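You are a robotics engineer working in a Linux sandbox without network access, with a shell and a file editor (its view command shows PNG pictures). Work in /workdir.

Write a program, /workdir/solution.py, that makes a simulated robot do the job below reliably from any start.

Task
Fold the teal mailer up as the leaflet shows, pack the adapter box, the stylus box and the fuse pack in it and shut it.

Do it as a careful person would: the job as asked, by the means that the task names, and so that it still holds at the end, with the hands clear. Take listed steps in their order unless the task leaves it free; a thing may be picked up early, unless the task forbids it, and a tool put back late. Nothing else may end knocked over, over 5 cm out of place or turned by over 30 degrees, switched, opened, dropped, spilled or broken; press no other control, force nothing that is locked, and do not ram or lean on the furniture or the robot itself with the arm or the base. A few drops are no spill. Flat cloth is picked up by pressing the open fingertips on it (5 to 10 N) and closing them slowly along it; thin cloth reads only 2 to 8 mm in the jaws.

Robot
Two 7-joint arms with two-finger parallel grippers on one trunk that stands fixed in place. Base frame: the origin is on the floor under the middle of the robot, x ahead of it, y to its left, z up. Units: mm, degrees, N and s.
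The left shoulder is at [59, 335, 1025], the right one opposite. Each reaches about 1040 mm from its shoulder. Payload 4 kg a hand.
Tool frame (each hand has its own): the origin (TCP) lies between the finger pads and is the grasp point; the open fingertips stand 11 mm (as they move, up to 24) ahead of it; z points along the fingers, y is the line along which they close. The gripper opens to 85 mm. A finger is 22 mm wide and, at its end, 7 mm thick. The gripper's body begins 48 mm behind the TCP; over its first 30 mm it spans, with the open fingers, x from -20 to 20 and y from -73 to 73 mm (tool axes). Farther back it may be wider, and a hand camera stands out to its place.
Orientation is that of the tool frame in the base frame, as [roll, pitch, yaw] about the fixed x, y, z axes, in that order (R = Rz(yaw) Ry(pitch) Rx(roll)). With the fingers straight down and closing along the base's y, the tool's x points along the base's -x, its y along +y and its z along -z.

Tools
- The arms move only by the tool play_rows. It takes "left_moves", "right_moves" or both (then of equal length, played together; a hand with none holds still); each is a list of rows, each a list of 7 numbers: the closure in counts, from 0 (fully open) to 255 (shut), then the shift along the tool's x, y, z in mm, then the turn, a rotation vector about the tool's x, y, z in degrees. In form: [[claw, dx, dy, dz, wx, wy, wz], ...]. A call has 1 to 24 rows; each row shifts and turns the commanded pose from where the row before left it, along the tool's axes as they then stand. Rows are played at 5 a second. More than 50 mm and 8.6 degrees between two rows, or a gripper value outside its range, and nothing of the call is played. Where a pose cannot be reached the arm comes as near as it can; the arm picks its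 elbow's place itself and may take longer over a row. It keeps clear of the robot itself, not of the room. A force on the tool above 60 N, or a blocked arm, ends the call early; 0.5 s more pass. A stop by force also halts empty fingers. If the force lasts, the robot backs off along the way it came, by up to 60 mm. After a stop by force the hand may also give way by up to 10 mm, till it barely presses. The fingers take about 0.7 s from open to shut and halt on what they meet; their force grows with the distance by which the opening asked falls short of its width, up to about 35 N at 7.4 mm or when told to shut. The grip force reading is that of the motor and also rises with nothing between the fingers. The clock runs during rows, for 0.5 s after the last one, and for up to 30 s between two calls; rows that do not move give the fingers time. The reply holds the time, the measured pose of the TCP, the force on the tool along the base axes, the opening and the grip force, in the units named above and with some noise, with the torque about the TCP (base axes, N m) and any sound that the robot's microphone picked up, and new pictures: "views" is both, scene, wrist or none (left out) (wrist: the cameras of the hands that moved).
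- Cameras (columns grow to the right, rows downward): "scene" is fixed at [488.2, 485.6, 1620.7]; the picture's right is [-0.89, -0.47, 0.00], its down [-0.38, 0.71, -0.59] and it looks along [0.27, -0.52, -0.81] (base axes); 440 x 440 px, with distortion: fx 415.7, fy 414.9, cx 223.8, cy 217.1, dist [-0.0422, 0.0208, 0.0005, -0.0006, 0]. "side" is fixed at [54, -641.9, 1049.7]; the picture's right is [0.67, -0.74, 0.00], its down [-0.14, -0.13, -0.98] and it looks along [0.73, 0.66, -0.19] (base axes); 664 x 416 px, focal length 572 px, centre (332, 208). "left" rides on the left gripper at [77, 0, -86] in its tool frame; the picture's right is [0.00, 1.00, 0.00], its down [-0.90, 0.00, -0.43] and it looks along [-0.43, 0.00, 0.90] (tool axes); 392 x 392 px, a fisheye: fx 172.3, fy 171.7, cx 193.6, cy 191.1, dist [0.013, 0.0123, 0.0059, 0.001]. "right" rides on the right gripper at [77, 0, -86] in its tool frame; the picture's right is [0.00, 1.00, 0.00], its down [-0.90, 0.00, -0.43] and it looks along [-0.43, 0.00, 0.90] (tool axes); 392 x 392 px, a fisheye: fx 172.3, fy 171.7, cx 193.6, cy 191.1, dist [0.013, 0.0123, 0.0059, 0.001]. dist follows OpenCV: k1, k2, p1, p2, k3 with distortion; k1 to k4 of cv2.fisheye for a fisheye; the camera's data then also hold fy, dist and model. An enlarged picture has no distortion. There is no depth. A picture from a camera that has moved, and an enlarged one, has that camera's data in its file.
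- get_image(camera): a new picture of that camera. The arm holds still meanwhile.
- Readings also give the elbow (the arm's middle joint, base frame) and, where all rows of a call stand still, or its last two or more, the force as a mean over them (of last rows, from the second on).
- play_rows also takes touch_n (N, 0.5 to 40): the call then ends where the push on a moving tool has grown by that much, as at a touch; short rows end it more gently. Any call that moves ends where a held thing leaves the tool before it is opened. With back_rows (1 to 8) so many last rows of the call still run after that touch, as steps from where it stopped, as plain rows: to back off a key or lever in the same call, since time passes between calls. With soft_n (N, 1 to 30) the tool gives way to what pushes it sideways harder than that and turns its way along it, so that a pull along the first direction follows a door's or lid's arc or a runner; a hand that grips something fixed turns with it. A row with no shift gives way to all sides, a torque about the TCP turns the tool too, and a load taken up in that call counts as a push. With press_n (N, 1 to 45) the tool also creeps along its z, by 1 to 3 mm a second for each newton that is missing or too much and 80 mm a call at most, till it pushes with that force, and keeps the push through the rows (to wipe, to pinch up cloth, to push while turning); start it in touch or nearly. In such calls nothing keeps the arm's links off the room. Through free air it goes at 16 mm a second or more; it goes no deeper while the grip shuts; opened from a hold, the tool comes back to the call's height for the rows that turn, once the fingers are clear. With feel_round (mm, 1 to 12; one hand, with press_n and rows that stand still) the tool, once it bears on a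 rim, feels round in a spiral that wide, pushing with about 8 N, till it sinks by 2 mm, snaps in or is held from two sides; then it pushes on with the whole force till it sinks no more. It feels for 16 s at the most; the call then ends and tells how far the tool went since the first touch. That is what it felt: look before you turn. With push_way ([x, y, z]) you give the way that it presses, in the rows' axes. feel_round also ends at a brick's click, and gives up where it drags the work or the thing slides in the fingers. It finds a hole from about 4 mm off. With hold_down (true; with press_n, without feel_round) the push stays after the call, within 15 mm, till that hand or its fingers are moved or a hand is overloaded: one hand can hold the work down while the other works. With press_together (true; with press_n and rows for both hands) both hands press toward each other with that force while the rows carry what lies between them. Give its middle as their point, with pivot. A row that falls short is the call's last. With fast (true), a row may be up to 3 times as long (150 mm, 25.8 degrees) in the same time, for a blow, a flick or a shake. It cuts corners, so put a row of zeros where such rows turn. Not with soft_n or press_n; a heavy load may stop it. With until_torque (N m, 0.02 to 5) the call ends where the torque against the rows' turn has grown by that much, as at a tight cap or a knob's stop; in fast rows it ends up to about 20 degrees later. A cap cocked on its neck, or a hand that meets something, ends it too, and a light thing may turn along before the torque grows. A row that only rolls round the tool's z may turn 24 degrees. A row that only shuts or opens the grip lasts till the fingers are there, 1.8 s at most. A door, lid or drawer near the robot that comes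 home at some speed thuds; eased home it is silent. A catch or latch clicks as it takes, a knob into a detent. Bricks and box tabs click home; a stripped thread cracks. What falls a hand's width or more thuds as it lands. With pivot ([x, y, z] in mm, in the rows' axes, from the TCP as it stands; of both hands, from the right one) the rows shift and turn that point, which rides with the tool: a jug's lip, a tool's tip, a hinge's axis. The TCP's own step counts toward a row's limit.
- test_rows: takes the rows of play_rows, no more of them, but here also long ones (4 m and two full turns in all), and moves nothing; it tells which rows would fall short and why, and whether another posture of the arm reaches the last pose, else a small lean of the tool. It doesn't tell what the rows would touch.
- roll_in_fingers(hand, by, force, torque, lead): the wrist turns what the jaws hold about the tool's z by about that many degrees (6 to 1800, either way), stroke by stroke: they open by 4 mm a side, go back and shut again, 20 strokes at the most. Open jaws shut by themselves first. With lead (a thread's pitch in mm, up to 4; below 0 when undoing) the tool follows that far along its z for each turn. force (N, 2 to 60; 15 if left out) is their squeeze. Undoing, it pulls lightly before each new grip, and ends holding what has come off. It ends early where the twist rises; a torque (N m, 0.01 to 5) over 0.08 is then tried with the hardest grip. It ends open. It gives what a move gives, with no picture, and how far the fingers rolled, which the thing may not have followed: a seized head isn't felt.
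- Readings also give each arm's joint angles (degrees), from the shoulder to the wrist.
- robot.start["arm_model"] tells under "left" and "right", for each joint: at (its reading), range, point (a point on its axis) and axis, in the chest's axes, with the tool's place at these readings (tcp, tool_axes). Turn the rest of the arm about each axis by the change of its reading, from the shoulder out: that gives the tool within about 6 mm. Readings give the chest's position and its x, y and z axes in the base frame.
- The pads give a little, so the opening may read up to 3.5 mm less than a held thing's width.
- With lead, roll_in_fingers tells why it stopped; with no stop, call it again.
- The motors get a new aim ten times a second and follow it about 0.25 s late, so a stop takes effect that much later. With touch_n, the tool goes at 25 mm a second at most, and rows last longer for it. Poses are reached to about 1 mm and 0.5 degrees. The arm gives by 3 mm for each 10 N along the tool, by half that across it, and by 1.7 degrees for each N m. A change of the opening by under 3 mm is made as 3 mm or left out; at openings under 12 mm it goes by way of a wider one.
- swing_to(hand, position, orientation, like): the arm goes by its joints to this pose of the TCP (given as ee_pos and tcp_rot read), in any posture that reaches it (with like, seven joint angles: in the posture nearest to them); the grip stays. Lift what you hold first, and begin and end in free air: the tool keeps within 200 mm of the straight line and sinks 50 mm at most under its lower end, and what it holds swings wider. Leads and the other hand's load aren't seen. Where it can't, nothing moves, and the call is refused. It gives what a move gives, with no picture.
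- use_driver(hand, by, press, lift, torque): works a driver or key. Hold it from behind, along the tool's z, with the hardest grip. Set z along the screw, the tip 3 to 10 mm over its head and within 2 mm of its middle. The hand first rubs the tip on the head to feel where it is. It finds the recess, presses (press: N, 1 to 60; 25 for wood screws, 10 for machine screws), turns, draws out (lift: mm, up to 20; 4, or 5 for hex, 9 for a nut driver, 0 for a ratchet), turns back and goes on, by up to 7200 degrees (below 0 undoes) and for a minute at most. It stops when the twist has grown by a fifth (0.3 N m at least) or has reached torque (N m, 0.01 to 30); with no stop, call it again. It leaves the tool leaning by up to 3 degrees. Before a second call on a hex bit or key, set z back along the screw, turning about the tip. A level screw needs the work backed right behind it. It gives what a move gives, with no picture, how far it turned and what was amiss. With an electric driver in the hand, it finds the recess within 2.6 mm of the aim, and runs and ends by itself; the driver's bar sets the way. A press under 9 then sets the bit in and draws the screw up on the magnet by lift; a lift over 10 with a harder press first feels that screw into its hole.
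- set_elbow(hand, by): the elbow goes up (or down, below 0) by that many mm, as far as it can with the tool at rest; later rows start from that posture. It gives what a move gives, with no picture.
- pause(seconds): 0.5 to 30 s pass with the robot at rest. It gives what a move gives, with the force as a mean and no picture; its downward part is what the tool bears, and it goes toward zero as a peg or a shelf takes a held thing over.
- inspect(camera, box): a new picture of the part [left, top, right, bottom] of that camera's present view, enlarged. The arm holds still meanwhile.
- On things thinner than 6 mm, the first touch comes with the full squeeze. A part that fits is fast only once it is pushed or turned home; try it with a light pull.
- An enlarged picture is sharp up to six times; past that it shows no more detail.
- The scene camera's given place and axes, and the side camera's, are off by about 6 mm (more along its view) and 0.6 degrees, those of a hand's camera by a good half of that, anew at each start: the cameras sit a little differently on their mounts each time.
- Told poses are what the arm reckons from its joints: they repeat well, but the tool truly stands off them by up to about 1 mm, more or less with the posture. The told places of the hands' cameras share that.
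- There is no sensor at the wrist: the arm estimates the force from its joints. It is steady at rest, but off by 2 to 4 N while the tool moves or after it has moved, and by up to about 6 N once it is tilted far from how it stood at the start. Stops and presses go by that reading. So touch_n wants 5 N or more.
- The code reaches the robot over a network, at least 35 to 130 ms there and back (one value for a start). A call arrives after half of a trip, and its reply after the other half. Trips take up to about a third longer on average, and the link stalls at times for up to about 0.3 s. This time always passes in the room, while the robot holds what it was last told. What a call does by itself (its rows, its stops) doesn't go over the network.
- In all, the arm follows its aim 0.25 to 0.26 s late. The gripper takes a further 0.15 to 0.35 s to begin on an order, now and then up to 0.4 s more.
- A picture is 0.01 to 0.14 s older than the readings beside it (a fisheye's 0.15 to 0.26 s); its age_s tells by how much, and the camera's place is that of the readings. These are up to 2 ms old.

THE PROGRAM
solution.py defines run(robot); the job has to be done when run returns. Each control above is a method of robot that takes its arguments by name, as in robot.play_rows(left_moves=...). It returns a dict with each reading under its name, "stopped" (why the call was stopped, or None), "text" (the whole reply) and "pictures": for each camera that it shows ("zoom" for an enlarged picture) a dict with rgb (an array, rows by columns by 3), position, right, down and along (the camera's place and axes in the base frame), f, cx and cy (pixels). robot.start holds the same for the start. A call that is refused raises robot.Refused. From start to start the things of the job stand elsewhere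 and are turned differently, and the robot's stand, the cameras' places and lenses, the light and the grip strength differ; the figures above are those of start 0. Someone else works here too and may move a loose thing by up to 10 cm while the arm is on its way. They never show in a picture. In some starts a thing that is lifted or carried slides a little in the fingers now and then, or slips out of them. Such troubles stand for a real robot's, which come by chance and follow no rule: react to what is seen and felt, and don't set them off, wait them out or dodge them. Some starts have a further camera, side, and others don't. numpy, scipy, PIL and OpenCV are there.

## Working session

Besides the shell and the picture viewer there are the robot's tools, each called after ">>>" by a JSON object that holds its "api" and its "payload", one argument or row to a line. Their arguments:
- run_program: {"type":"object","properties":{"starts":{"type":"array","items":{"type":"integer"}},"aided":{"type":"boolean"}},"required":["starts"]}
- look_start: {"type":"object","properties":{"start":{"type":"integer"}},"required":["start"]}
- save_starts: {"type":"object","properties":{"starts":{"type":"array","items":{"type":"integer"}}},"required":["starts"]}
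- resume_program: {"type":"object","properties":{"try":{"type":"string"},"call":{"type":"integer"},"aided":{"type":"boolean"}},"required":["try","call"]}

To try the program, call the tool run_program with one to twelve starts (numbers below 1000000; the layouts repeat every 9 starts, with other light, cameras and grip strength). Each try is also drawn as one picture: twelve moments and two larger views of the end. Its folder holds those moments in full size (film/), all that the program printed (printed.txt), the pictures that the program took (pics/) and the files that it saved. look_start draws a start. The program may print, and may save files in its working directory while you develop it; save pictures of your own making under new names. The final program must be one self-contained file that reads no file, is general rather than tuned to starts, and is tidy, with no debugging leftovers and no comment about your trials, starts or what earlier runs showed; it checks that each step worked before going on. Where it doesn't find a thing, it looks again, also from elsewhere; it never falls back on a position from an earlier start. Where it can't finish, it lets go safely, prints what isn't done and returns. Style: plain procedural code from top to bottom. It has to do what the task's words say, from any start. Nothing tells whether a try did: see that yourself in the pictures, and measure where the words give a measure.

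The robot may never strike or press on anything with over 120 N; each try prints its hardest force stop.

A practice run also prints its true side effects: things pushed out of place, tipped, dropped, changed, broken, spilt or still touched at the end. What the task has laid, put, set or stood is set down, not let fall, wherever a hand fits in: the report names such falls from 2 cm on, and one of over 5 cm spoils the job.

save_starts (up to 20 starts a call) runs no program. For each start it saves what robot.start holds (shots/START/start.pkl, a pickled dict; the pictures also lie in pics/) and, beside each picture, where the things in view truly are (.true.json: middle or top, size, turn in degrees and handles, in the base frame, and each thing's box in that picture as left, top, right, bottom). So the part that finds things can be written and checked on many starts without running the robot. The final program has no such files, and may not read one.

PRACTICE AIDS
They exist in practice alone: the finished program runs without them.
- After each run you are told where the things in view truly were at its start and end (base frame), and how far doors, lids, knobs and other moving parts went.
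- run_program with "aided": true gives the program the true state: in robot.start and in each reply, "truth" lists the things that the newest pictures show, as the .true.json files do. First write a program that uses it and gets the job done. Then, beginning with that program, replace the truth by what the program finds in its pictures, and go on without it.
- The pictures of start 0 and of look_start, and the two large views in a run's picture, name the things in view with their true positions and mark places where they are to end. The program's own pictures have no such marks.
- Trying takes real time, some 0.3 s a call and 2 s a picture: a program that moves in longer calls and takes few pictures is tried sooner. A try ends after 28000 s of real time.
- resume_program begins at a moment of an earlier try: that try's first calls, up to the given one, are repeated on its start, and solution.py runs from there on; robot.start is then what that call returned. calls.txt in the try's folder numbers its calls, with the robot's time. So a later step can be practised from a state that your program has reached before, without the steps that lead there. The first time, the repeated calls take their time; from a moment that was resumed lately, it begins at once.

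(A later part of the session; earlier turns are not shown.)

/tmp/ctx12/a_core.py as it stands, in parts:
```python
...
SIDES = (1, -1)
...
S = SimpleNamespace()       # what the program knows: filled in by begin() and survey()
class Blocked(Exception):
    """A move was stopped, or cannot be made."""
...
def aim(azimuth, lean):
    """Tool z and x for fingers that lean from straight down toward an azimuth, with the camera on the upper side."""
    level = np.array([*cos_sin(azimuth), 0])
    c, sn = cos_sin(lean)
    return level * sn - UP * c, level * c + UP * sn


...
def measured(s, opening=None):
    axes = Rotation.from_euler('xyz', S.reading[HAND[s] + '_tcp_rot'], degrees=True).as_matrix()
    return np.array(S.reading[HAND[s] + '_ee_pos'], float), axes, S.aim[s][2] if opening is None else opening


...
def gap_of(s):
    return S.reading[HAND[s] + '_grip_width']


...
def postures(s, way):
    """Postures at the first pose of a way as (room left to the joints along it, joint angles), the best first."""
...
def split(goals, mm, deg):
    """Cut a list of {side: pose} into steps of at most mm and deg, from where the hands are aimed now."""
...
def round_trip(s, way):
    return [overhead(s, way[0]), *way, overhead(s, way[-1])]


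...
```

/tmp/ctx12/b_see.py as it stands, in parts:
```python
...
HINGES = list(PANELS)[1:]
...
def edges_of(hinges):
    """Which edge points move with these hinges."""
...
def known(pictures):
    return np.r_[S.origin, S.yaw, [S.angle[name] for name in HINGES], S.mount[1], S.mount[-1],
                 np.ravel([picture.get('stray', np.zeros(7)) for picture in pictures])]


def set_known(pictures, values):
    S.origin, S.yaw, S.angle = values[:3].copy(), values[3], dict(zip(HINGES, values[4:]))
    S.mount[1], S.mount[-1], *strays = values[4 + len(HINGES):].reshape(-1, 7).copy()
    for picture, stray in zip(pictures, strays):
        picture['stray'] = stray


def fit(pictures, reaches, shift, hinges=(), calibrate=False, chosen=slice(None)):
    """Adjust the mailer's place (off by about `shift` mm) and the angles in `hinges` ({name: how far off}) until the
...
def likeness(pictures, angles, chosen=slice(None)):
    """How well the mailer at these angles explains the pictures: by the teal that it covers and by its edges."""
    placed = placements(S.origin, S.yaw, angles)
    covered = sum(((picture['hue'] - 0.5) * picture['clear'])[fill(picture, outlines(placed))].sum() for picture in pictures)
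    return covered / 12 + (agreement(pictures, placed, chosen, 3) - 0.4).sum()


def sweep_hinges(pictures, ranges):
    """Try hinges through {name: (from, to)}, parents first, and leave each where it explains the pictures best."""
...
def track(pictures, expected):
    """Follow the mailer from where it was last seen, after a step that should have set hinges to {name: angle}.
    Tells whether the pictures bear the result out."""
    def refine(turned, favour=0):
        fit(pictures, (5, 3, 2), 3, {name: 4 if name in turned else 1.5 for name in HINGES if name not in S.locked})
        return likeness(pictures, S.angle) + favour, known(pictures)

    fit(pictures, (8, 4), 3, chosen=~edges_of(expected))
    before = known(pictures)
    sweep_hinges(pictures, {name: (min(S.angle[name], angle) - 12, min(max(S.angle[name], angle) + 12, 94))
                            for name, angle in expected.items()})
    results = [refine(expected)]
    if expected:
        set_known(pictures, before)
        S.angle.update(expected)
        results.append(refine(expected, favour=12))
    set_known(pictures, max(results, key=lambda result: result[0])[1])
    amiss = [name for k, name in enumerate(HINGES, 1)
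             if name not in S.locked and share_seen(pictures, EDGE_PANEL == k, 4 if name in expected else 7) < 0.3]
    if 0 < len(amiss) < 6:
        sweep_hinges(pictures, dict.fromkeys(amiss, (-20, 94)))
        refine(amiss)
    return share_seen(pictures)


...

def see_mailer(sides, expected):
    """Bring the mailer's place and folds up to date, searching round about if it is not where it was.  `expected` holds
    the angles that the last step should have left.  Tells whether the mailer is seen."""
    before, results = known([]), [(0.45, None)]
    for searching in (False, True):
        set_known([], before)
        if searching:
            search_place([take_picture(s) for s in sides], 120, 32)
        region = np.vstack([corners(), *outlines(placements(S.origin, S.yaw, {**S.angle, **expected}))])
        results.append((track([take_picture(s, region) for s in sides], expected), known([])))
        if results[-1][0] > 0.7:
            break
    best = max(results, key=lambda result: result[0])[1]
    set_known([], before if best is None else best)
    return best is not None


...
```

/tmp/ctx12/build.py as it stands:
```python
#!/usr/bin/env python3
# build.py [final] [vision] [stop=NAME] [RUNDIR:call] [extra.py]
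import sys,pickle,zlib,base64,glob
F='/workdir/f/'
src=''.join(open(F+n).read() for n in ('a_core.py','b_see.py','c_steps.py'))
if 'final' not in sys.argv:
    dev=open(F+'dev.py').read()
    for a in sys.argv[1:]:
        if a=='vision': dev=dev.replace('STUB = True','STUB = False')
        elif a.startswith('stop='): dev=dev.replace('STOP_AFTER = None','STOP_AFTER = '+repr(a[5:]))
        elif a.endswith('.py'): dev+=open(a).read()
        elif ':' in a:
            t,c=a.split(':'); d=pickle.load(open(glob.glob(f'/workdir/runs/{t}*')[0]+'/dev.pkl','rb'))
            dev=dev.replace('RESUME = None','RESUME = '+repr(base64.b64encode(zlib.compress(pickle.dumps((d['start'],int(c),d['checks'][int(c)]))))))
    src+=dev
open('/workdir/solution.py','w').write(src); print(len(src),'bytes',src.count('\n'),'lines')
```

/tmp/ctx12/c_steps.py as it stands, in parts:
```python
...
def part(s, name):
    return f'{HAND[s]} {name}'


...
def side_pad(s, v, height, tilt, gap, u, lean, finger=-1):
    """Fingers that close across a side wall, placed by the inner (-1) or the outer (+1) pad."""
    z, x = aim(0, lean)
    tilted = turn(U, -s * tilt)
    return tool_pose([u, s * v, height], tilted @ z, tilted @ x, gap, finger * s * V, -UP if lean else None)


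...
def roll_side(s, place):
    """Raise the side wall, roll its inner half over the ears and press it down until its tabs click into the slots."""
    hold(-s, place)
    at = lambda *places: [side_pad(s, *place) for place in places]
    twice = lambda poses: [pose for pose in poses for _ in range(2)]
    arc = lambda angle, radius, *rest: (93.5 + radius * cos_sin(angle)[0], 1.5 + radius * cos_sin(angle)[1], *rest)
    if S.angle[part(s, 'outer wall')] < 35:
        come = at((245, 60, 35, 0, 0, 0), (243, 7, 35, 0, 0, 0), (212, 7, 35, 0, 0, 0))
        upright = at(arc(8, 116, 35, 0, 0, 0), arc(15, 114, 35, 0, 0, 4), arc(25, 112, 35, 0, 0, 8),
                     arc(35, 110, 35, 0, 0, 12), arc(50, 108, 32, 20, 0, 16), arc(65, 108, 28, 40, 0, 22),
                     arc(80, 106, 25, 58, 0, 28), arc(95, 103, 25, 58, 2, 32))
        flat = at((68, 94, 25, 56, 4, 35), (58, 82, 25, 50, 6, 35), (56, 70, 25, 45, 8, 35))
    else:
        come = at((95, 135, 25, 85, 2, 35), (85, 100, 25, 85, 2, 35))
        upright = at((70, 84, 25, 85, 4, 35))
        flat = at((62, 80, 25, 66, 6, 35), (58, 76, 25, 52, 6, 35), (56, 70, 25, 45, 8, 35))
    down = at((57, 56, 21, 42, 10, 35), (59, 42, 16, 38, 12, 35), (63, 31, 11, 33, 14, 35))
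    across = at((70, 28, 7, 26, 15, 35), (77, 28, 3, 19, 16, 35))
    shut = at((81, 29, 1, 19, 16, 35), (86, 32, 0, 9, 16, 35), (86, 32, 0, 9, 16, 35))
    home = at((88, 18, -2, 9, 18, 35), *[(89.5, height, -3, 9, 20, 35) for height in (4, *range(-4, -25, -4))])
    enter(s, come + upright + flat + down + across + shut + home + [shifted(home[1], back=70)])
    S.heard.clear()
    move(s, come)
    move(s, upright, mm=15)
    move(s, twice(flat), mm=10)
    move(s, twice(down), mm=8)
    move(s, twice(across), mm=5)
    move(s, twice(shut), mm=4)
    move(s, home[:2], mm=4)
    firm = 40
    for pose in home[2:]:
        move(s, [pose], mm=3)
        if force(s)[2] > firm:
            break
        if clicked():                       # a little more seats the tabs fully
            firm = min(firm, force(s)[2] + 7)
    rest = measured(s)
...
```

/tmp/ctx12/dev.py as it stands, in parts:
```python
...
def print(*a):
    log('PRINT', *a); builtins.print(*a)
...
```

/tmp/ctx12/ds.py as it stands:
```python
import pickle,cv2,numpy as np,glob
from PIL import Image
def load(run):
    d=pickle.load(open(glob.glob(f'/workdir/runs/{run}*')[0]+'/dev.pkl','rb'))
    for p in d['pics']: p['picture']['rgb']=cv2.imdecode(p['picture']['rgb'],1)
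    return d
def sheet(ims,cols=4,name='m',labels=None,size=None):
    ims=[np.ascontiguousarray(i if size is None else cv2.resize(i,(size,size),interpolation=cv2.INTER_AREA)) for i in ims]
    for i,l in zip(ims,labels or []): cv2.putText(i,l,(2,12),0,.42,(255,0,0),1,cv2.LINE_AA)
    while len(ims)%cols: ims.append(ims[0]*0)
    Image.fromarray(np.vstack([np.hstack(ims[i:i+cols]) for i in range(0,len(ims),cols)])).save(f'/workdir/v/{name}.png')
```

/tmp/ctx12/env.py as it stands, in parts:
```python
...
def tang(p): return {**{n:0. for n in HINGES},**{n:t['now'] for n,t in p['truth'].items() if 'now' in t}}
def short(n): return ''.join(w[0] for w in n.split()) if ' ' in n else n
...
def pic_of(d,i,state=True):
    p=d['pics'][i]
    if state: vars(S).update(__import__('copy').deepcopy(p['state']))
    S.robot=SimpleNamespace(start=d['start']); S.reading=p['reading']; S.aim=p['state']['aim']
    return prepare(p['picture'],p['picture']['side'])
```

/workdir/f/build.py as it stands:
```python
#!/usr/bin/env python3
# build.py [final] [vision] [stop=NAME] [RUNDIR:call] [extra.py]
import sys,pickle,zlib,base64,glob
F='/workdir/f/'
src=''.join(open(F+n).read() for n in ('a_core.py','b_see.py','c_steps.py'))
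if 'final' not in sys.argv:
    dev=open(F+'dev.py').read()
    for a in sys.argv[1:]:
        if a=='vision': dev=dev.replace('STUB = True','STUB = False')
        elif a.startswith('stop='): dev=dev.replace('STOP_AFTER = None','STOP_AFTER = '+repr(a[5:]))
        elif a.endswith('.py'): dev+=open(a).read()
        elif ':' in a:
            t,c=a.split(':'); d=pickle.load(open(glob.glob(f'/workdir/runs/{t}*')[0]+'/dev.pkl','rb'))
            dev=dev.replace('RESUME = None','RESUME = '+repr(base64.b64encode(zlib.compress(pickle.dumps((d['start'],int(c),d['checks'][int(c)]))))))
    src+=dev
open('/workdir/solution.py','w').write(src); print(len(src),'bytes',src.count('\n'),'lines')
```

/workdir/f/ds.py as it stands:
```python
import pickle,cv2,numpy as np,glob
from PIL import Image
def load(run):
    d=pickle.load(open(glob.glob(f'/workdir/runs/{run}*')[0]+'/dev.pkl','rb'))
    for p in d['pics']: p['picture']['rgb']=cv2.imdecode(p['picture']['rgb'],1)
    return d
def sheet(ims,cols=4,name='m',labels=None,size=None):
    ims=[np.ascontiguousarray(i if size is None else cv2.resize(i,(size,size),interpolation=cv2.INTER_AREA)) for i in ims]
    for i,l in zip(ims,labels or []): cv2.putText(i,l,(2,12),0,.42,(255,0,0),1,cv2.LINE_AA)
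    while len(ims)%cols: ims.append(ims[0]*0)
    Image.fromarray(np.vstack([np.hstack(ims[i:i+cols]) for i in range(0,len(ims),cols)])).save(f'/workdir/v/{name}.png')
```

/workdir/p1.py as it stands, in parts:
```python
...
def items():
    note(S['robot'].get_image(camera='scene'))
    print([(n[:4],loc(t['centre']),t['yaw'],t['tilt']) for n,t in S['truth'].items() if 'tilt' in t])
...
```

```bash
cd /workdir; cat > /tmp/all1.py <<'E'
exec(open('/workdir/f/env.py').read())
import copy,os
runs=[os.path.basename(r) for g in ('073','072','066','065') for r in sorted(glob.glob(f'/workdir/runs/{g}*'))]
out=[]
for run in runs[int(sys.argv[1])::2]:
    d=load(run); P=d['pics']
    for i,p in enumerate(P):
        ex=p['hinges']
        if not ex or any(n.endswith('ear') and a==88 for n,a in ex.items()) or 'see_mailer' not in p['stack']: continue
        if i and P[i-1]['hinges']==ex and P[i-1]['call']==p['call']-1: continue
        ids=[i]+([i+1] if i+1<len(P) and P[i+1]['hinges']==ex and P[i+1]['call']==p['call']+1 and P[i+1]['picture']['side']!=p['picture']['side'] else [])
        pictures=[pic_of(d,j) for j in ids]; expected=ex
        def refine(turned):
            fit(pictures, (5, 3, 2), 3, {name: 4 if name in turned else 1.5 for name in HINGES if name not in S.locked})
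            return likeness(pictures, S.angle), known(pictures), [round(S.angle[n]) for n in ex]
        fit(pictures, (8, 4), 3, chosen=~edges_of(expected)); before=known(pictures)
        sweep_hinges(pictures, {name: (min(S.angle[name], angle) - 12, min(max(S.angle[name], angle) + 12, 94)) for name, angle in expected.items()})
        a=refine(expected); set_known(pictures,before); S.angle.update(expected); b=refine(expected)
        T=tang(p)
        out.append((run,i,[short(n) for n in ex],[round(T[n]) for n in ex],a[2],b[2],round(a[0]-b[0],1)))
pickle.dump(out,open(f'/tmp/all{sys.argv[1]}.pkl','wb'))
E
(python3 /tmp/all1.py 0 &  python3 /tmp/all1.py 1; wait); python3 - <<'E'
import pickle,numpy as np
R=pickle.load(open('/tmp/all0.pkl','rb'))+pickle.load(open('/tmp/all1.pkl','rb'))
print(len(R))
for r in sorted(R,key=lambda r:(r[2][-1][1:],r[6])):
    ea,eb=[np.abs(np.subtract(x,r[3])).max() for x in (r[4],r[5])]
    if r[6]>1.5 and abs(ea-eb)>4 and r[6]<25: print(r[0][:3],r[0][9:],r[1],*r[2],'T',r[3],'sw',r[4],'ex',r[5],r[6],'EXP better' if eb<ea else '')
E
```

```text
363
066 32 47 fw bw row rwt riw T [88, 88, 90, 92, 88] sw [94, 87, 92, 46, 25] ex [90, 88, 90, 93, 86] 1.6 EXP better
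066 40 45 fw bw low lwt liw T [88, 88, 90, 92, 87] sw [90, 88, 93, 24, 25] ex [90, 88, 90, 93, 86] 1.6 EXP better
066 43 48 fw bw row rwt riw T [88, 88, 90, 90, 89] sw [89, 88, 93, 20, 24] ex [90, 87, 90, 93, 86] 1.6 EXP better
066 38 47 fw bw row rwt riw T [88, 88, 90, 93, 86] sw [93, 87, 92, 46, 25] ex [90, 88, 90, 93, 86] 1.7 EXP better
065 20 52 fw bw low lwt liw T [90, 89, 90, 87, 92] sw [91, 88, 93, 37, 29] ex [91, 88, 91, 93, 86] 1.7 EXP better
065 21 41 fw bw row rwt riw T [88, 88, 90, 87, 92] sw [94, 87, 87, 59, 24] ex [90, 88, 90, 93, 86] 1.7 EXP better
066 37 44 fw bw low lwt liw T [88, 88, 90, 93, 87] sw [93, 86, 93, 55, 23] ex [90, 87, 90, 93, 86] 1.8 EXP better
065 31 50 fw bw row rwt riw T [91, 89, 90, 86, 93] sw [91, 89, 93, 37, 28] ex [92, 89, 90, 93, 86] 1.9 EXP better
066 35 55 fw bw low lwt liw T [90, 89, 90, 83, 96] sw [91, 88, 93, 46, 29] ex [91, 88, 90, 93, 86] 1.9 EXP better
065 25 48 fw bw row rwt riw T [88, 88, 90, 89, 91] sw [90, 88, 81, 11, 58] ex [90, 88, 90, 93, 86] 2.1 EXP better
065 19 44 fw bw low lwt liw T [88, 88, 90, 92, 87] sw [90, 88, 92, 20, 23] ex [90, 87, 90, 93, 86] 2.1 EXP better
065 23 47 fw bw row rwt riw T [88, 88, 90, 90, 89] sw [94, 87, 88, 63, 24] ex [90, 88, 90, 93, 86] 2.2 EXP better
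065 25 53 fw bw low lwt liw T [89, 89, 90, 79, 100] sw [91, 88, 91, 50, 27] ex [91, 88, 90, 93, 86] 2.3 EXP better
065 31 45 fw bw low lwt liw T [88, 88, 90, 81, 98] sw [93, 87, 87, 59, 26] ex [90, 87, 90, 93, 86] 2.3 EXP better
065 19 49 fw bw row rwt riw T [89, 89, 90, 78, 101] sw [91, 88, 91, 50, 25] ex [91, 88, 91, 93, 86] 2.3 EXP better
066 42 48 fw bw row rwt riw T [88, 88, 90, 92, 87] sw [90, 88, 92, 29, 24] ex [90, 87, 90, 93, 86] 3.1 EXP better
072 111 50 fw bw low lwt liw T [89, 89, 90, 93, 86] sw [91, 88, 92, 50, 27] ex [91, 88, 90, 93, 86] 3.4 EXP better
066 43 53 fw bw low lwt liw T [89, 89, 90, 93, 86] sw [91, 88, 93, 37, 29] ex [91, 88, 90, 93, 86] 3.4 EXP better
065 20 47 fw bw row rwt riw T [88, 88, 90, 89, 91] sw [93, 87, 92, 55, 25] ex [90, 88, 90, 93, 86] 3.9 EXP better
065 21 46 fw bw low lwt liw T [91, 89, 90, 86, 94] sw [92, 88, 94, 46, 27] ex [92, 88, 90, 93, 86] 4.0 EXP better
065 24 49 fw bw row rwt riw T [88, 88, 90, 88, 92] sw [90, 87, 93, 35, 24] ex [90, 87, 89, 93, 86] 4.3 EXP better
066 41 52 fw bw low lwt liw T [90, 89, 90, 88, 92] sw [91, 88, 94, 46, 29] ex [92, 88, 90, 93, 86] 4.4 EXP better
065 26 55 fw bw low lwt liw T [90, 89, 90, 80, 99] sw [91, 88, 94, 42, 25] ex [92, 88, 90, 93, 86] 4.4 EXP better
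066 38 52 fw bw low lwt liw T [90, 89, 90, 94, 86] sw [91, 88, 94, 37, 26] ex [91, 88, 90, 93, 86] 4.8 EXP better
066 36 46 fw bw row rwt riw T [90, 89, 90, 89, 90] sw [92, 88, 91, 46, 25] ex [92, 88, 91, 93, 86] 5.7 EXP better
073 105 54 fw bw row rwt riw T [86, 85, 50, 21, 75] sw [87, 85, 72, 24, 24] ex [87, 85, 84, 93, 86] 18.5 
```

```bash
cd /workdir; python3 - <<'E'
import pickle,numpy as np
R=pickle.load(open('/tmp/all0.pkl','rb'))+pickle.load(open('/tmp/all1.pkl','rb'))
for r in R:
    n=len(r[2]); old=r[4] if r[6]>12 else r[5]; new=r[4] if r[6]>n*n/2 else r[5]
    if np.abs(np.subtract(old,new)).max()>2: print(r[0][:3],r[0][9:],r[1],*r[2],'T',r[3],'old',old,'new',new,r[6])
E
python3 - <<'E'
p='/workdir/f/c_steps.py'; s=open(p).read()
old=s[s.index("    if S.angle[part(s, 'outer wall')] < 35:"):s.index("    down = at((57, 56, 21")]
new='''    if S.angle[part(s, 'outer wall')] < 15:
        come = at((245, 60, 35, 0, 0, 0), (243, 7, 35, 0, 0, 0), (212, 7, 35, 0, 0, 0))
        upright = at(arc(8, 116, 35, 0, 0, 0), arc(15, 114, 35, 0, 0, 4), arc(25, 112, 35, 0, 0, 8),
                     arc(35, 110, 35, 0, 0, 12), arc(50, 108, 32, 20, 0, 16), arc(65, 108, 28, 40, 0, 22),
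                     arc(80, 106, 25, 58, 0, 28), arc(95, 103, 25, 58, 2, 32))
        flat = at((68, 94, 25, 56, 4, 35), (58, 82, 25, 50, 6, 35), (56, 70, 25, 45, 8, 35))
    else:       # it has sprung back from an earlier try: raise the outer half, then open the inner finger over the rest
        come = at((245, 60, 42, 0, 0, 0), (235, 22, 42, 0, 0, 0), (150, 22, 46, 0, 0, 0))
        upright = at(arc(40, 52, 50, 0, 0, 4), arc(62, 53, 54, 0, 0, 8), *[(103, 55, 58, 0, 0, 12)] * 2)
        upright += [side_pad(s, v, height, 58, gap, 0, 12, finger=1) for v, height, gap in
                    ((103, 55, 8), (102, 55, 16), (100, 54, 26), (98, 52, 38), (97, 50, 50), (97, 50, 50))]
        flat = at((60, 93, 48, 56, 2, 22), (54, 81, 36, 53, 5, 30), (56, 70, 25, 45, 8, 35))
'''
open(p,'w').write(s.replace(old,new))
p='/workdir/f/b_see.py'; s=open(p).read()
s=s.replace("results.append(refine(expected, favour=12))","results.append(refine(expected, favour=len(expected) ** 2 / 2))      # a sweep of many hinges can fit by chance")
open(p,'w').write(s)
E
cat > f/x_roll.py <<'E'

# ---- experiment: the first roll of each side wall is stopped after K moves
K = [2, 2]
X = SimpleNamespace(seen=set(), stop=None)
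_roll = roll_side
def stopped_roll(s, place):
    if s not in X.seen: X.stop = K[place == 'front rim']; log('WEAK', X.stop)
    X.seen.add(s)
    try: _roll(s, place)
    finally: X.stop = None
roll_side = stopped_roll
_move = move
def move(s, way, **o):
    r = _move(s, way, **o)
    if X.stop and sys._getframe(1).f_code.co_name == 'roll_side':
        X.stop -= 1
        if X.stop == 0: X.stop = None; S.aim[s] = measured(s); raise Blocked('simulated stop')
    return r
E
cat > /tmp/reach.py <<'E'
exec(open('/workdir/f/env.py').read())
st=pickle.load(open('/workdir/shots/0/start.pkl','rb')); S.robot=SimpleNamespace(start=st)
class Got(Exception): pass
def hold(*a): pass
def enter(s,way): raise Got(way)
for x in (560,590,630):
  for y in (-110,0,110):
    S.origin=np.array([x,y,740.]); S.yaw=0; out=[]
    for s in SIDES:
        for a in (0,50):
            S.angle={n:a for n in HINGES}
            try: roll_side(s,'')
            except Got as g: out.append(round(max([r for r,_ in postures(s,round_trip(s,g.args[0]))],default=-99)))
    print(x,y,out)
E
python3 /tmp/reach.py; grep -n "=== lock\|=== fold the tuck\|=== shut" runs/072_start*/log.txt
```

```text
066 35 54 liw T [24] old [27] new [30] 2.6
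560 -110 [30, 30, 17, 17]
560 0 [21, 22, 21, 22]
560 110 [17, 17, 30, 30]
590 -110 [35, 35, 22, 23]
590 0 [26, 27, 26, 27]
590 110 [22, 23, 35, 35]
630 -110 [41, 42, 27, 26]
630 0 [33, 34, 33, 34]
630 110 [27, 26, 41, 42]
runs/072_start104/log.txt:248:=== lock the right side wall (call 182)
runs/072_start104/log.txt:311:=== lock the left side wall (call 232)
runs/072_start111/log.txt:247:=== lock the right side wall (call 183)
runs/072_start111/log.txt:306:=== lock the left side wall (call 229)
```

```bash
cd /workdir; sed -i 's/^K = .*/K = [3, 5]/' f/x_roll.py; python3 f/build.py 072_start111:183 "stop=lock the left" f/x_roll.py
```

```text
2015952 bytes 1849 lines
```

>>> {"api": "resume_program", "payload": {
  "try": "072_start111",
  "call": 183,
  "aided": true
}}

```text
start 111: the program ran to its end; ended at 763 s after 114 calls; force stops 0; side effects: post box front is still touched; picture: runs/075_start111/film.png
truly, at the start (base frame, mm): teal mailer middle [598.0, -29.0, 741.0], turned -90.0 degrees; adapter box middle [707.0, 247.0, 748.0], turned -89.0 degrees; teal mailer inside top [602.0, -29.0, 743.0], turned -90.0 degrees; stylus box middle [813.0, 240.0, 748.0], turned -95.0 degrees; fuse pack middle [864.0, -249.0, 748.0], turned -78.0 degrees; teal mailer right front ear middle [517.0, -142.0, 741.0], turned to -0.0 degrees (shut 90.0, open 0.0); teal mailer left inner wall middle [597.0, 165.0, 741.0], turned to -0.0 degrees (shut 90.0, open 0.0); teal mailer right wall top middle [599.0, -188.0, 741.0], turned to -0.0 degrees (shut 90.0, open 0.0); teal mailer right outer wall middle [599.0, -154.0, 741.0], turned to -0.0 degrees (shut 90.0, open 0.0); teal mailer right inner wall middle [599.0, -222.0, 741.0],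 turned to -0.0 degrees (shut 90.0, open 0.0); teal mailer left wall top middle [597.0, 131.0, 741.0], turned to -0.0 degrees (shut 90.0, open 0.0); teal mailer left front ear middle [516.0, 84.0, 741.0], turned to -0.0 degrees (shut 90.0, open 0.0); teal mailer left outer wall middle [597.0, 96.0, 741.0], turned to -0.0 degrees (shut 90.0, open 0.0); teal mailer front wall middle [515.0, -29.0, 741.0], turned to 0.0 degrees (shut 90.0, open 0.0); teal mailer right back ear middle [680.0, -141.0, 741.0], turned to 0.0 degrees (shut 90.0, open 0.0); teal mailer left back ear middle [679.0, 84.0, 741.0], turned to 0.0 degrees (shut 90.0, open 0.0)
truly, at the end (base frame, mm): teal mailer middle [597.0, -30.0, 741.0], turned -90.0 degrees; adapter box middle [707.0, 247.0, 748.0], turned -89.0 degrees; teal mailer inside top [601.0, -30.0, 743.0], turned -90.0 degrees; stylus box middle [813.0, 240.0, 748.0], turned -95.0 degrees; fuse pack middle [864.0, -249.0, 748.0], turned -78.0 degrees; teal mailer right wall top middle [596.0, -120.0, 804.0], turned to 92.0 degrees (shut 90.0, open 0.0); teal mailer right front ear middle [568.0, -120.0, 771.0], turned to 89.5 degrees (shut 90.0, open 0.0); teal mailer front wall middle [546.0, -30.0, 773.0], turned to 90.7 degrees (shut 90.0, open 0.0); teal mailer right inner wall middle [596.0, -116.0, 774.0], turned to 87.3 degrees (shut 90.0, open 0.0); teal mailer right outer wall middle [596.0, -124.0, 773.0], turned to 89.6 degrees (shut 90.0, open 0.0); teal mailer right back ear middle [625.0, -120.0, 772.0], turned to 89.4 degrees (shut 90.0, open 0.0); teal mailer right lid wing middle [649.0, -136.0, 854.0], turned to 0.3 degrees (shut 90.0, open 0.0); teal mailer lid middle [650.0, -30.0, 854.0], turned to -1.0 degrees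 (shut 90.0, open 0.0); teal mailer back wall middle [649.0, -30.0, 773.0], turned to 89.4 degrees (shut 90.0, open 0.0); teal mailer left front ear middle [569.0, 60.0, 771.0], turned to 89.5 degrees (shut 90.0, open 0.0); teal mailer left wall top middle [598.0, 60.0, 804.0], turned to 92.7 degrees (shut 90.0, open 0.0)
truly, parts that move: teal mailer right front ear turns from 90 (shut) to 0 (open) degrees: -0 at the start, -27.2 to 167.5 on the way, 89.5 at the end; teal mailer left inner wall turns from 90 (shut) to 0 (open) degrees: -0 at the start, -0 to 138.1 on the way, 86.6 at the end; teal mailer right wall top turns from 90 (shut) to 0 (open) degrees: -0 at the start, -0 to 93.8 on the way, 92 at the end; teal mailer right outer wall turns from 90 (shut) to 0 (open) degrees: -0 at the start, -0.2 to 90.5 on the way, 89.6 at the end; teal mailer right inner wall turns from 90 (shut) to 0 (open) degrees: -0 at the start, -0 to 136.1 on the way, 87.3 at the end; teal mailer left wall top turns from 90 (shut) to 0 (open) degrees: -0 at the start, -0 to 93.9 on the way, 92.7 at the end; teal mailer left front ear turns from 90 (shut) to 0 (open) degrees: -0 at the start, -27.2 to 172 on the way, 89.5 at the end; teal mailer left outer wall turns from 90 (shut) to 0 (open) degrees: -0 at the start, -0.2 to 90.5 on the way, 89.6 at the end
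Stopped while trying to lock the right side wall: simulated stop
Stopped while trying to lock the left side wall: simulated stop
calls 297 clock 763.1 real 1623 last ['lock the left side wall']
```

```bash
cd /workdir; cat > /tmp/roll.sh <<'E'
awk '/=== lock the/{f=1} /=== flatten/{f=0} f' runs/$1*/log.txt | grep "roll_side\|WEAK\|PRINT\|look at" | grep -v "1330 \|swing" | sed 's/look at.*tilt 0//; s/play_ roll_side//' | cut -c1-130 | uniq
E
sh /tmp/roll.sh 075
```

```text
WEAK 3
#185 501s :1322 r 0,-225,26 F 0,-1,-4 w0 | rwt=2 riw=30
#186 505s :1323 r 1,-120,112 F 0,0,-1 w58 | rwt=11 row=71 riw=53
#187 507s :1324 r 4,-86,82 F -2,0,-1 w44 | row=90 riw=82
PRINT Stopped while trying to lock the right side wall: simulated stop
    | rfe=88(91) rwt=1(8) row=44 riw=40(31) lfe=90 fw=87 rbe=90 lbe=88(91) llw=30 bw=86
    | rfe=88 rwt=1(8) row=44 riw=40(31) lfe=90 fw=87 rbe=90 lbe=88(91) llw=30 bw=86
#206 560s :1322 r 0,-169,38 F 0,1,-2 w0 | 
#207 564s :1323 r 6,-104,83 F -1,0,-2 w50 | rwt=4 row=90 riw=50
#208 567s :1324 r 5,-87,82 F 0,0,-1 w45 | rwt=9 riw=84
#209 569s :1325 r 9,-86,54 F 0,-2,0 w32 STOP row 9 (right hand): the held thing left the tool; the commanded  | riw=136
#210 570s :1325 r 9,-86,54 F -1,-3,2 w32 | 
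#211 572s :1326 r 11,-87,51 F -2,4,-8 w22 | rwt=26
#212 574s :1327 r 12,-90,57 F -1,5,-7 w16 | rwt=36 riw=131
#213 576s :1328 r 18,-93,38 F -2,0,5 w11 | rwt=59 riw=121
#214 577s :1331 r 18,-93,36 F -6,-1,16 w11 | rwt=62 riw=118
#215 578s :1331 r 18,-93,36 F -7,-1,22 w11 | rwt=67 riw=113
#216 580s :1331 r 18,-93,35 F -8,-2,27 w11 | rwt=71 riw=109
#217 580s :1331 r 18,-92,34 F -10,-3,33 w12 | rwt=78 riw=102
#218 582s :1331 r 19,-92,33 F -10,-5,37 w11 <heard=click> | rwt=93 riw=88
#219 582s :1331 r 19,-92,33 F -13,-6,44 w11 | 
#220 585s :1337 r -22,-90,90 F -1,1,-2 w28 | 
    | rfe=89 rwt=93 row=90 riw=87 lfe=89 fw=88 rbe=89 lbe=88(91) llw=30 bw=88
WEAK 5
#255 674s :1322 l 0,226,27 F -3,2,-2 w0 | 
#256 677s :1323 l 2,121,113 F -3,1,0 w58 | liw=55 lwt=15 low=66
#257 680s :1324 l 6,90,86 F -6,7,8 w48 | liw=74 low=90 lbe=90
#258 683s :1325 l 19,94,62 F 2,13,13 w47 | liw=138 lwt=16
#259 684s :1326 l 18,93,63 F 1,11,11 w49 | liw=135 lwt=24
PRINT Stopped while trying to lock the left side wall: simulated stop
    | rfe=90 liw=76(26) rwt=92 row=90 riw=87 lwt=8(1) lfe=89 low=50(88) fw=91 rbe=89 lbe=90 llw=-4 bw=89
    | rfe=90 liw=76(81) rwt=92 row=90 riw=87 lwt=8(1) lfe=89 low=50 fw=91 rbe=89 lbe=90 llw=-4 bw=89
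    | rfe=90 liw=76(81) rwt=92 row=90 riw=87 lwt=8(2) lfe=89 low=50 fw=91 rbe=89 lbe=90 llw=-4 bw=89
#279 725s :1322 l -1,167,39 F -1,2,-3 w0 | lbe=88
#280 728s :1323 l 6,103,83 F -2,3,-4 w51 | low=85
#281 730s :1324 l 5,87,83 F -3,1,2 w45 | liw=88
#282 734s :1325 l 9,84,53 F -5,1,2 w33 | liw=131 lwt=15 low=89
#283 736s :1326 l 11,87,52 F -3,-2,0 w21 | liw=134 lwt=27
#284 738s :1327 l 11,91,55 F -5,0,-6 w13 | liw=127 lwt=45
#285 740s :1328 l 17,92,39 F -5,0,11 w10 | liw=122 lwt=58
#286 741s :1331 l 17,92,36 F -6,2,20 w10 | liw=117 lwt=63
#287 742s :1331 l 18,92,34 F -6,4,24 w11 | liw=104 lwt=76
#288 744s :1331 l 18,92,34 F -8,5,30 w10 <heard=click> | liw=99 lwt=81
#289 745s :1331 l 18,92,33 F -7,1,2 w11 STOP row 2 (left hand): the held thing left the tool; the commanded p | liw=92 lwt=89
#290 746s :1331 l 18,92,33 F -6,1,4 w11 STOP row 1 (left hand): the held thing left the tool; the commanded p | liw=87 lwt=93
#291 747s :1331 l 19,91,32 F -10,6,34 w10 | 
#292 748s :1331 l 19,91,32 F -11,7,39 w10 | 
#293 752s :1337 l -22,88,89 F -4,1,1 w29 | 
    | rfe=90 liw=87 rwt=92 row=90 riw=87 lwt=93 lfe=90 low=90 fw=91 rbe=89 lbe=89 llw=-4 bw=89
```

```bash
cd /workdir; python3 - <<'E'
import glob,re
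for f in sorted(glob.glob('runs/06[4-6]*/log.txt')+glob.glob('runs/072*/log.txt')):
    L=open(f).read().split('\n'); out=[]
    for i,l in enumerate(L):
        if l.startswith('=== lock'):
            R=[x for x in L[i:i+40] if 'play_ roll_side' in x]
            first=int(re.search(r'roll_side:(\d+)',R[0])[1]); last={}
            for x in R[:12]:
                m=re.search(r'roll_side:(\d+) (\w) (\S+) F (\S+) w(\d+)',x); last[int(m[1])-first]=m
            w=[int(last[k][5]) for k in (2,3,4,5,6) if k in last]
            odd=w[1]>35 or w[-1]>13
            out.append(f"{w}{' ODD '+last[2][3]+' '+last[3][3]+' F'+last[3][4] if odd else ''}")
    if any('ODD' in o for o in out): print(f[5:16],*out)
print(len(glob.glob('runs/06[4-6]*/log.txt')+glob.glob('runs/072*/log.txt')))
E
awk '/=== flatten/{f=1} f' runs/075*/log.txt | grep -v "take_pic\|track" | sed -n '1,60p' | cut -c1-150 | grep -n "hold\|roll_side\|look" | tail -22
```

```text
31
7:#230 615s play_ hold:966 r -68,-55,185 F -1,1,-1 w40 | 
9:   look at [590.2 -30.8 739.2] -0.1 err [-0.8  1.2] -0.1 tilt 0 | rfe=89 rwt=93 row=90 riw=87 lfe=89 fw=88 rbe=89 lbe=88(91) llw=30 bw=88
10:#232 617s play_ hold:970 r -57,-54,94 F -1,1,-1 w40 | 
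11:#233 618s play_ hold:971 r -56,-55,87 F 0,1,-1 w40 | 
12:#234 620s play_ hold:973 r -54,-54,86 F -2,0,20 w42 | fw=91
14:   look at [590.7 -30.6 739.2] 0.0 err [-0.3  1.4] 0.0 tilt 0 | rfe=90 rwt=92 row=90 riw=87 lfe=89 fw=91 rbe=89 lbe=88(91) llw=30 bw=88
23:   look at [590.7 -30.3 739.2] -0.0 err [-0.3  1.7] -0.0 tilt 0 | rfe=90 rwt=92 row=90 riw=87 lfe=89 fw=91 rbe=89 lbe=88(91) llw=-4 bw=88
35:   look at [590.7 -30.5 739.2] 0.1 err [-0.3  1.5] 0.1 tilt 0 | rfe=90 liw=25 rwt=92 row=90 riw=87 lwt=2 lfe=89 fw=91 rbe=89 lbe=88(91) llw=-4 bw=89
39:#255 674s play_ roll_side:1322 l 0,226,27 F -3,2,-2 w0 | 
40:#256 677s play_ roll_side:1323 l 2,121,113 F -3,1,0 w58 | liw=55 lwt=15 low=66
41:#257 680s play_ roll_side:1324 l 6,90,86 F -6,7,8 w48 | liw=74 low=90 lbe=90
42:#258 683s play_ roll_side:1325 l 19,94,62 F 2,13,13 w47 | liw=138 lwt=16
43:#259 684s play_ roll_side:1326 l 18,93,63 F 1,11,11 w49 | liw=135 lwt=24
56:   look at [591.1 -31.5 739.2] -0.1 err [0.1 2.5] -0.1 tilt 0 | rfe=90 liw=76(26) rwt=92 row=90 riw=87 lwt=8(1) lfe=89 low=50(88) fw=91 rbe=89 lbe=90 
58:#272 711s play_ hold:966 r -68,-55,185 F 0,1,-1 w40 | 
60:   look at [591.1 -31.8 739.2] -0.0 err [0.1 2.2] -0.0 tilt 0 | rfe=90 liw=76(81) rwt=92 row=90 riw=87 lwt=8(1) lfe=89 low=50 fw=91 rbe=89 lbe=90 llw=
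```

```bash
cd /workdir; sed -n '254,260p' runs/075_start111/calls.txt | cut -c1-100; cat > solution.py <<'E'
def run(robot):
    for k in ('left_ee_pos','left_tcp_rot','left_ft_force','left_torque','left_grip_width','left_gripper_force','right_ee_pos','right_ft_force'): print(k, robot.start.get(k))
    robot.get_image(camera='left'); robot.get_image(camera='right')
    robot.inspect(camera='left', box=[100,130,300,330])
    robot.inspect(camera='scene', box=[190,160,330,300])
    try: robot.inspect(camera='side', box=[300,250,500,410])
    except Exception as e: print(e)
E
```

```text
254 671.4 s swing_to
255 673.6 s play_rows
256 677.3 s play_rows
257 680.2 s play_rows
258 682.6 s play_rows
259 684.1 s play_rows
260 685.9 s play_rows
```

>>> {"api": "resume_program", "payload": {
  "try": "075_start111",
  "call": 258,
  "aided": false
}}

```text
start 111: the program ran to its end; ended at 684 s after 5 calls; force stops 0; side effects: post box front is still touched; post box left inner is still touched; picture: runs/076_start111/film.png
truly, at the start (base frame, mm): teal mailer middle [598.0, -29.0, 741.0], turned -90.0 degrees; adapter box middle [707.0, 247.0, 748.0], turned -89.0 degrees; teal mailer inside top [602.0, -29.0, 743.0], turned -90.0 degrees; stylus box middle [813.0, 240.0, 748.0], turned -95.0 degrees; fuse pack middle [864.0, -249.0, 748.0], turned -78.0 degrees; teal mailer right front ear middle [517.0, -142.0, 741.0], turned to -0.0 degrees (shut 90.0, open 0.0); teal mailer left inner wall middle [597.0, 165.0, 741.0], turned to -0.0 degrees (shut 90.0, open 0.0); teal mailer right wall top middle [599.0, -188.0, 741.0], turned to -0.0 degrees (shut 90.0, open 0.0); teal mailer right outer wall middle [599.0, -154.0, 741.0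], turned to -0.0 degrees (shut 90.0, open 0.0); teal mailer right inner wall middle [599.0, -222.0, 741.0], turned to -0.0 degrees (shut 90.0, open 0.0); teal mailer left wall top middle [597.0, 131.0, 741.0], turned to -0.0 degrees (shut 90.0, open 0.0); teal mailer left front ear middle [516.0, 84.0, 741.0], turned to -0.0 degrees (shut 90.0, open 0.0); teal mailer left outer wall middle [597.0, 96.0, 741.0], turned to -0.0 degrees (shut 90.0, open 0.0); teal mailer front wall middle [515.0, -29.0, 741.0], turned to 0.0 degrees (shut 90.0, open 0.0); teal mailer right back ear middle [680.0, -141.0, 741.0], turned to 0.0 degrees (shut 90.0, open 0.0); teal mailer left back ear middle [679.0, 84.0, 741.0], turned to 0.0 degrees (shut 90.0, open 0.0)
truly, at the end (base frame, mm): teal mailer middle [591.0, -32.0, 741.0], turned -90.0 degrees; adapter box middle [707.0, 247.0, 748.0], turned -89.0 degrees; teal mailer inside top [595.0, -32.0, 743.0], turned -90.0 degrees; stylus box middle [813.0, 240.0, 748.0], turned -95.0 degrees; fuse pack middle [864.0, -249.0, 748.0], turned -78.0 degrees; teal mailer left inner wall middle [591.0, 43.0, 786.0], turned to 133.1 degrees (shut 90.0, open 0.0); teal mailer left wall top middle [591.0, 62.0, 808.0], turned to 11.6 degrees (shut 90.0, open 0.0); teal mailer left outer wall middle [591.0, 62.0, 773.0], turned to 89.0 degrees (shut 90.0, open 0.0); teal mailer left back ear middle [621.0, 59.0, 772.0], turned to 89.4 degrees (shut 90.0, open 0.0); teal mailer left front ear middle [562.0, 58.0, 771.0], turned to 89.4 degrees (shut 90.0, open 0.0); teal mailer right wall top middle [591.0, -122.0, 804.0], turned to 92.5 degrees (shut 90.0, open 0.0); teal mailer right front ear middle [563.0, -122.0, 771.0], turned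 to 89.4 degrees (shut 90.0, open 0.0); teal mailer front wall middle [540.0, -32.0, 773.0], turned to 90.1 degrees (shut 90.0, open 0.0); teal mailer left lid wing middle [648.0, 73.0, 854.0], turned to -4.0 degrees (shut 90.0, open 0.0); teal mailer right inner wall middle [591.0, -118.0, 774.0], turned to 86.8 degrees (shut 90.0, open 0.0); teal mailer right outer wall middle [591.0, -125.0, 773.0], turned to 89.6 degrees (shut 90.0, open 0.0)
truly, parts that move: teal mailer right front ear turns from 90 (shut) to 0 (open) degrees: -0 at the start, -0 to 90.4 on the way, 89.4 at the end; teal mailer left inner wall turns from 90 (shut) to 0 (open) degrees: -0 at the start, -0 to 133.1 on the way, 133.1 at the end; teal mailer right wall top turns from 90 (shut) to 0 (open) degrees: -0 at the start, -0 to 93.8 on the way, 92.5 at the end; teal mailer right outer wall turns from 90 (shut) to 0 (open) degrees: -0 at the start, -0 to 90.5 on the way, 89.6 at the end; teal mailer right inner wall turns from 90 (shut) to 0 (open) degrees: -0 at the start, -0 to 136.1 on the way, 86.8 at the end; teal mailer left wall top turns from 90 (shut) to 0 (open) degrees: -0 at the start, -0 to 15.2 on the way, 11.6 at the end; teal mailer left front ear turns from 90 (shut) to 0 (open) degrees: -0 at the start, -0 to 89.5 on the way, 89.4 at the end; teal mailer left outer wall turns from 90 (shut) to 0 (open) degrees: -0 at the start, -0 to 89 on the way, 89 at the end
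left_ee_pos [600.6, 52.7, 792.5]
left_tcp_rot [166.5, -34.3, 7.7]
left_ft_force [-2.1, -2.3, 1.2]
left_torque [0.18, -0.13, 0.32]
left_grip_width 33.3
left_gripper_force 1.2
right_ee_pos [536.9, -84.4, 825.8]
right_ft_force [-2.0, -0.8, 19.7]
```

```bash
cd /workdir; python3 - <<'E'
p='/workdir/f/c_steps.py'; s=open(p).read()
s=s.replace("""    move(s, twice(down), mm=8)
""","""    move(s, twice(down), mm=8)
    if gap_of(s) > down[-1][2] + 8:
        raise Blocked('the fingers have caught on the side wall')
""")
open(p,'w').write(s)
E
python3 f/build.py f/x_weak.py
```

```text
85091 bytes 1861 lines
```

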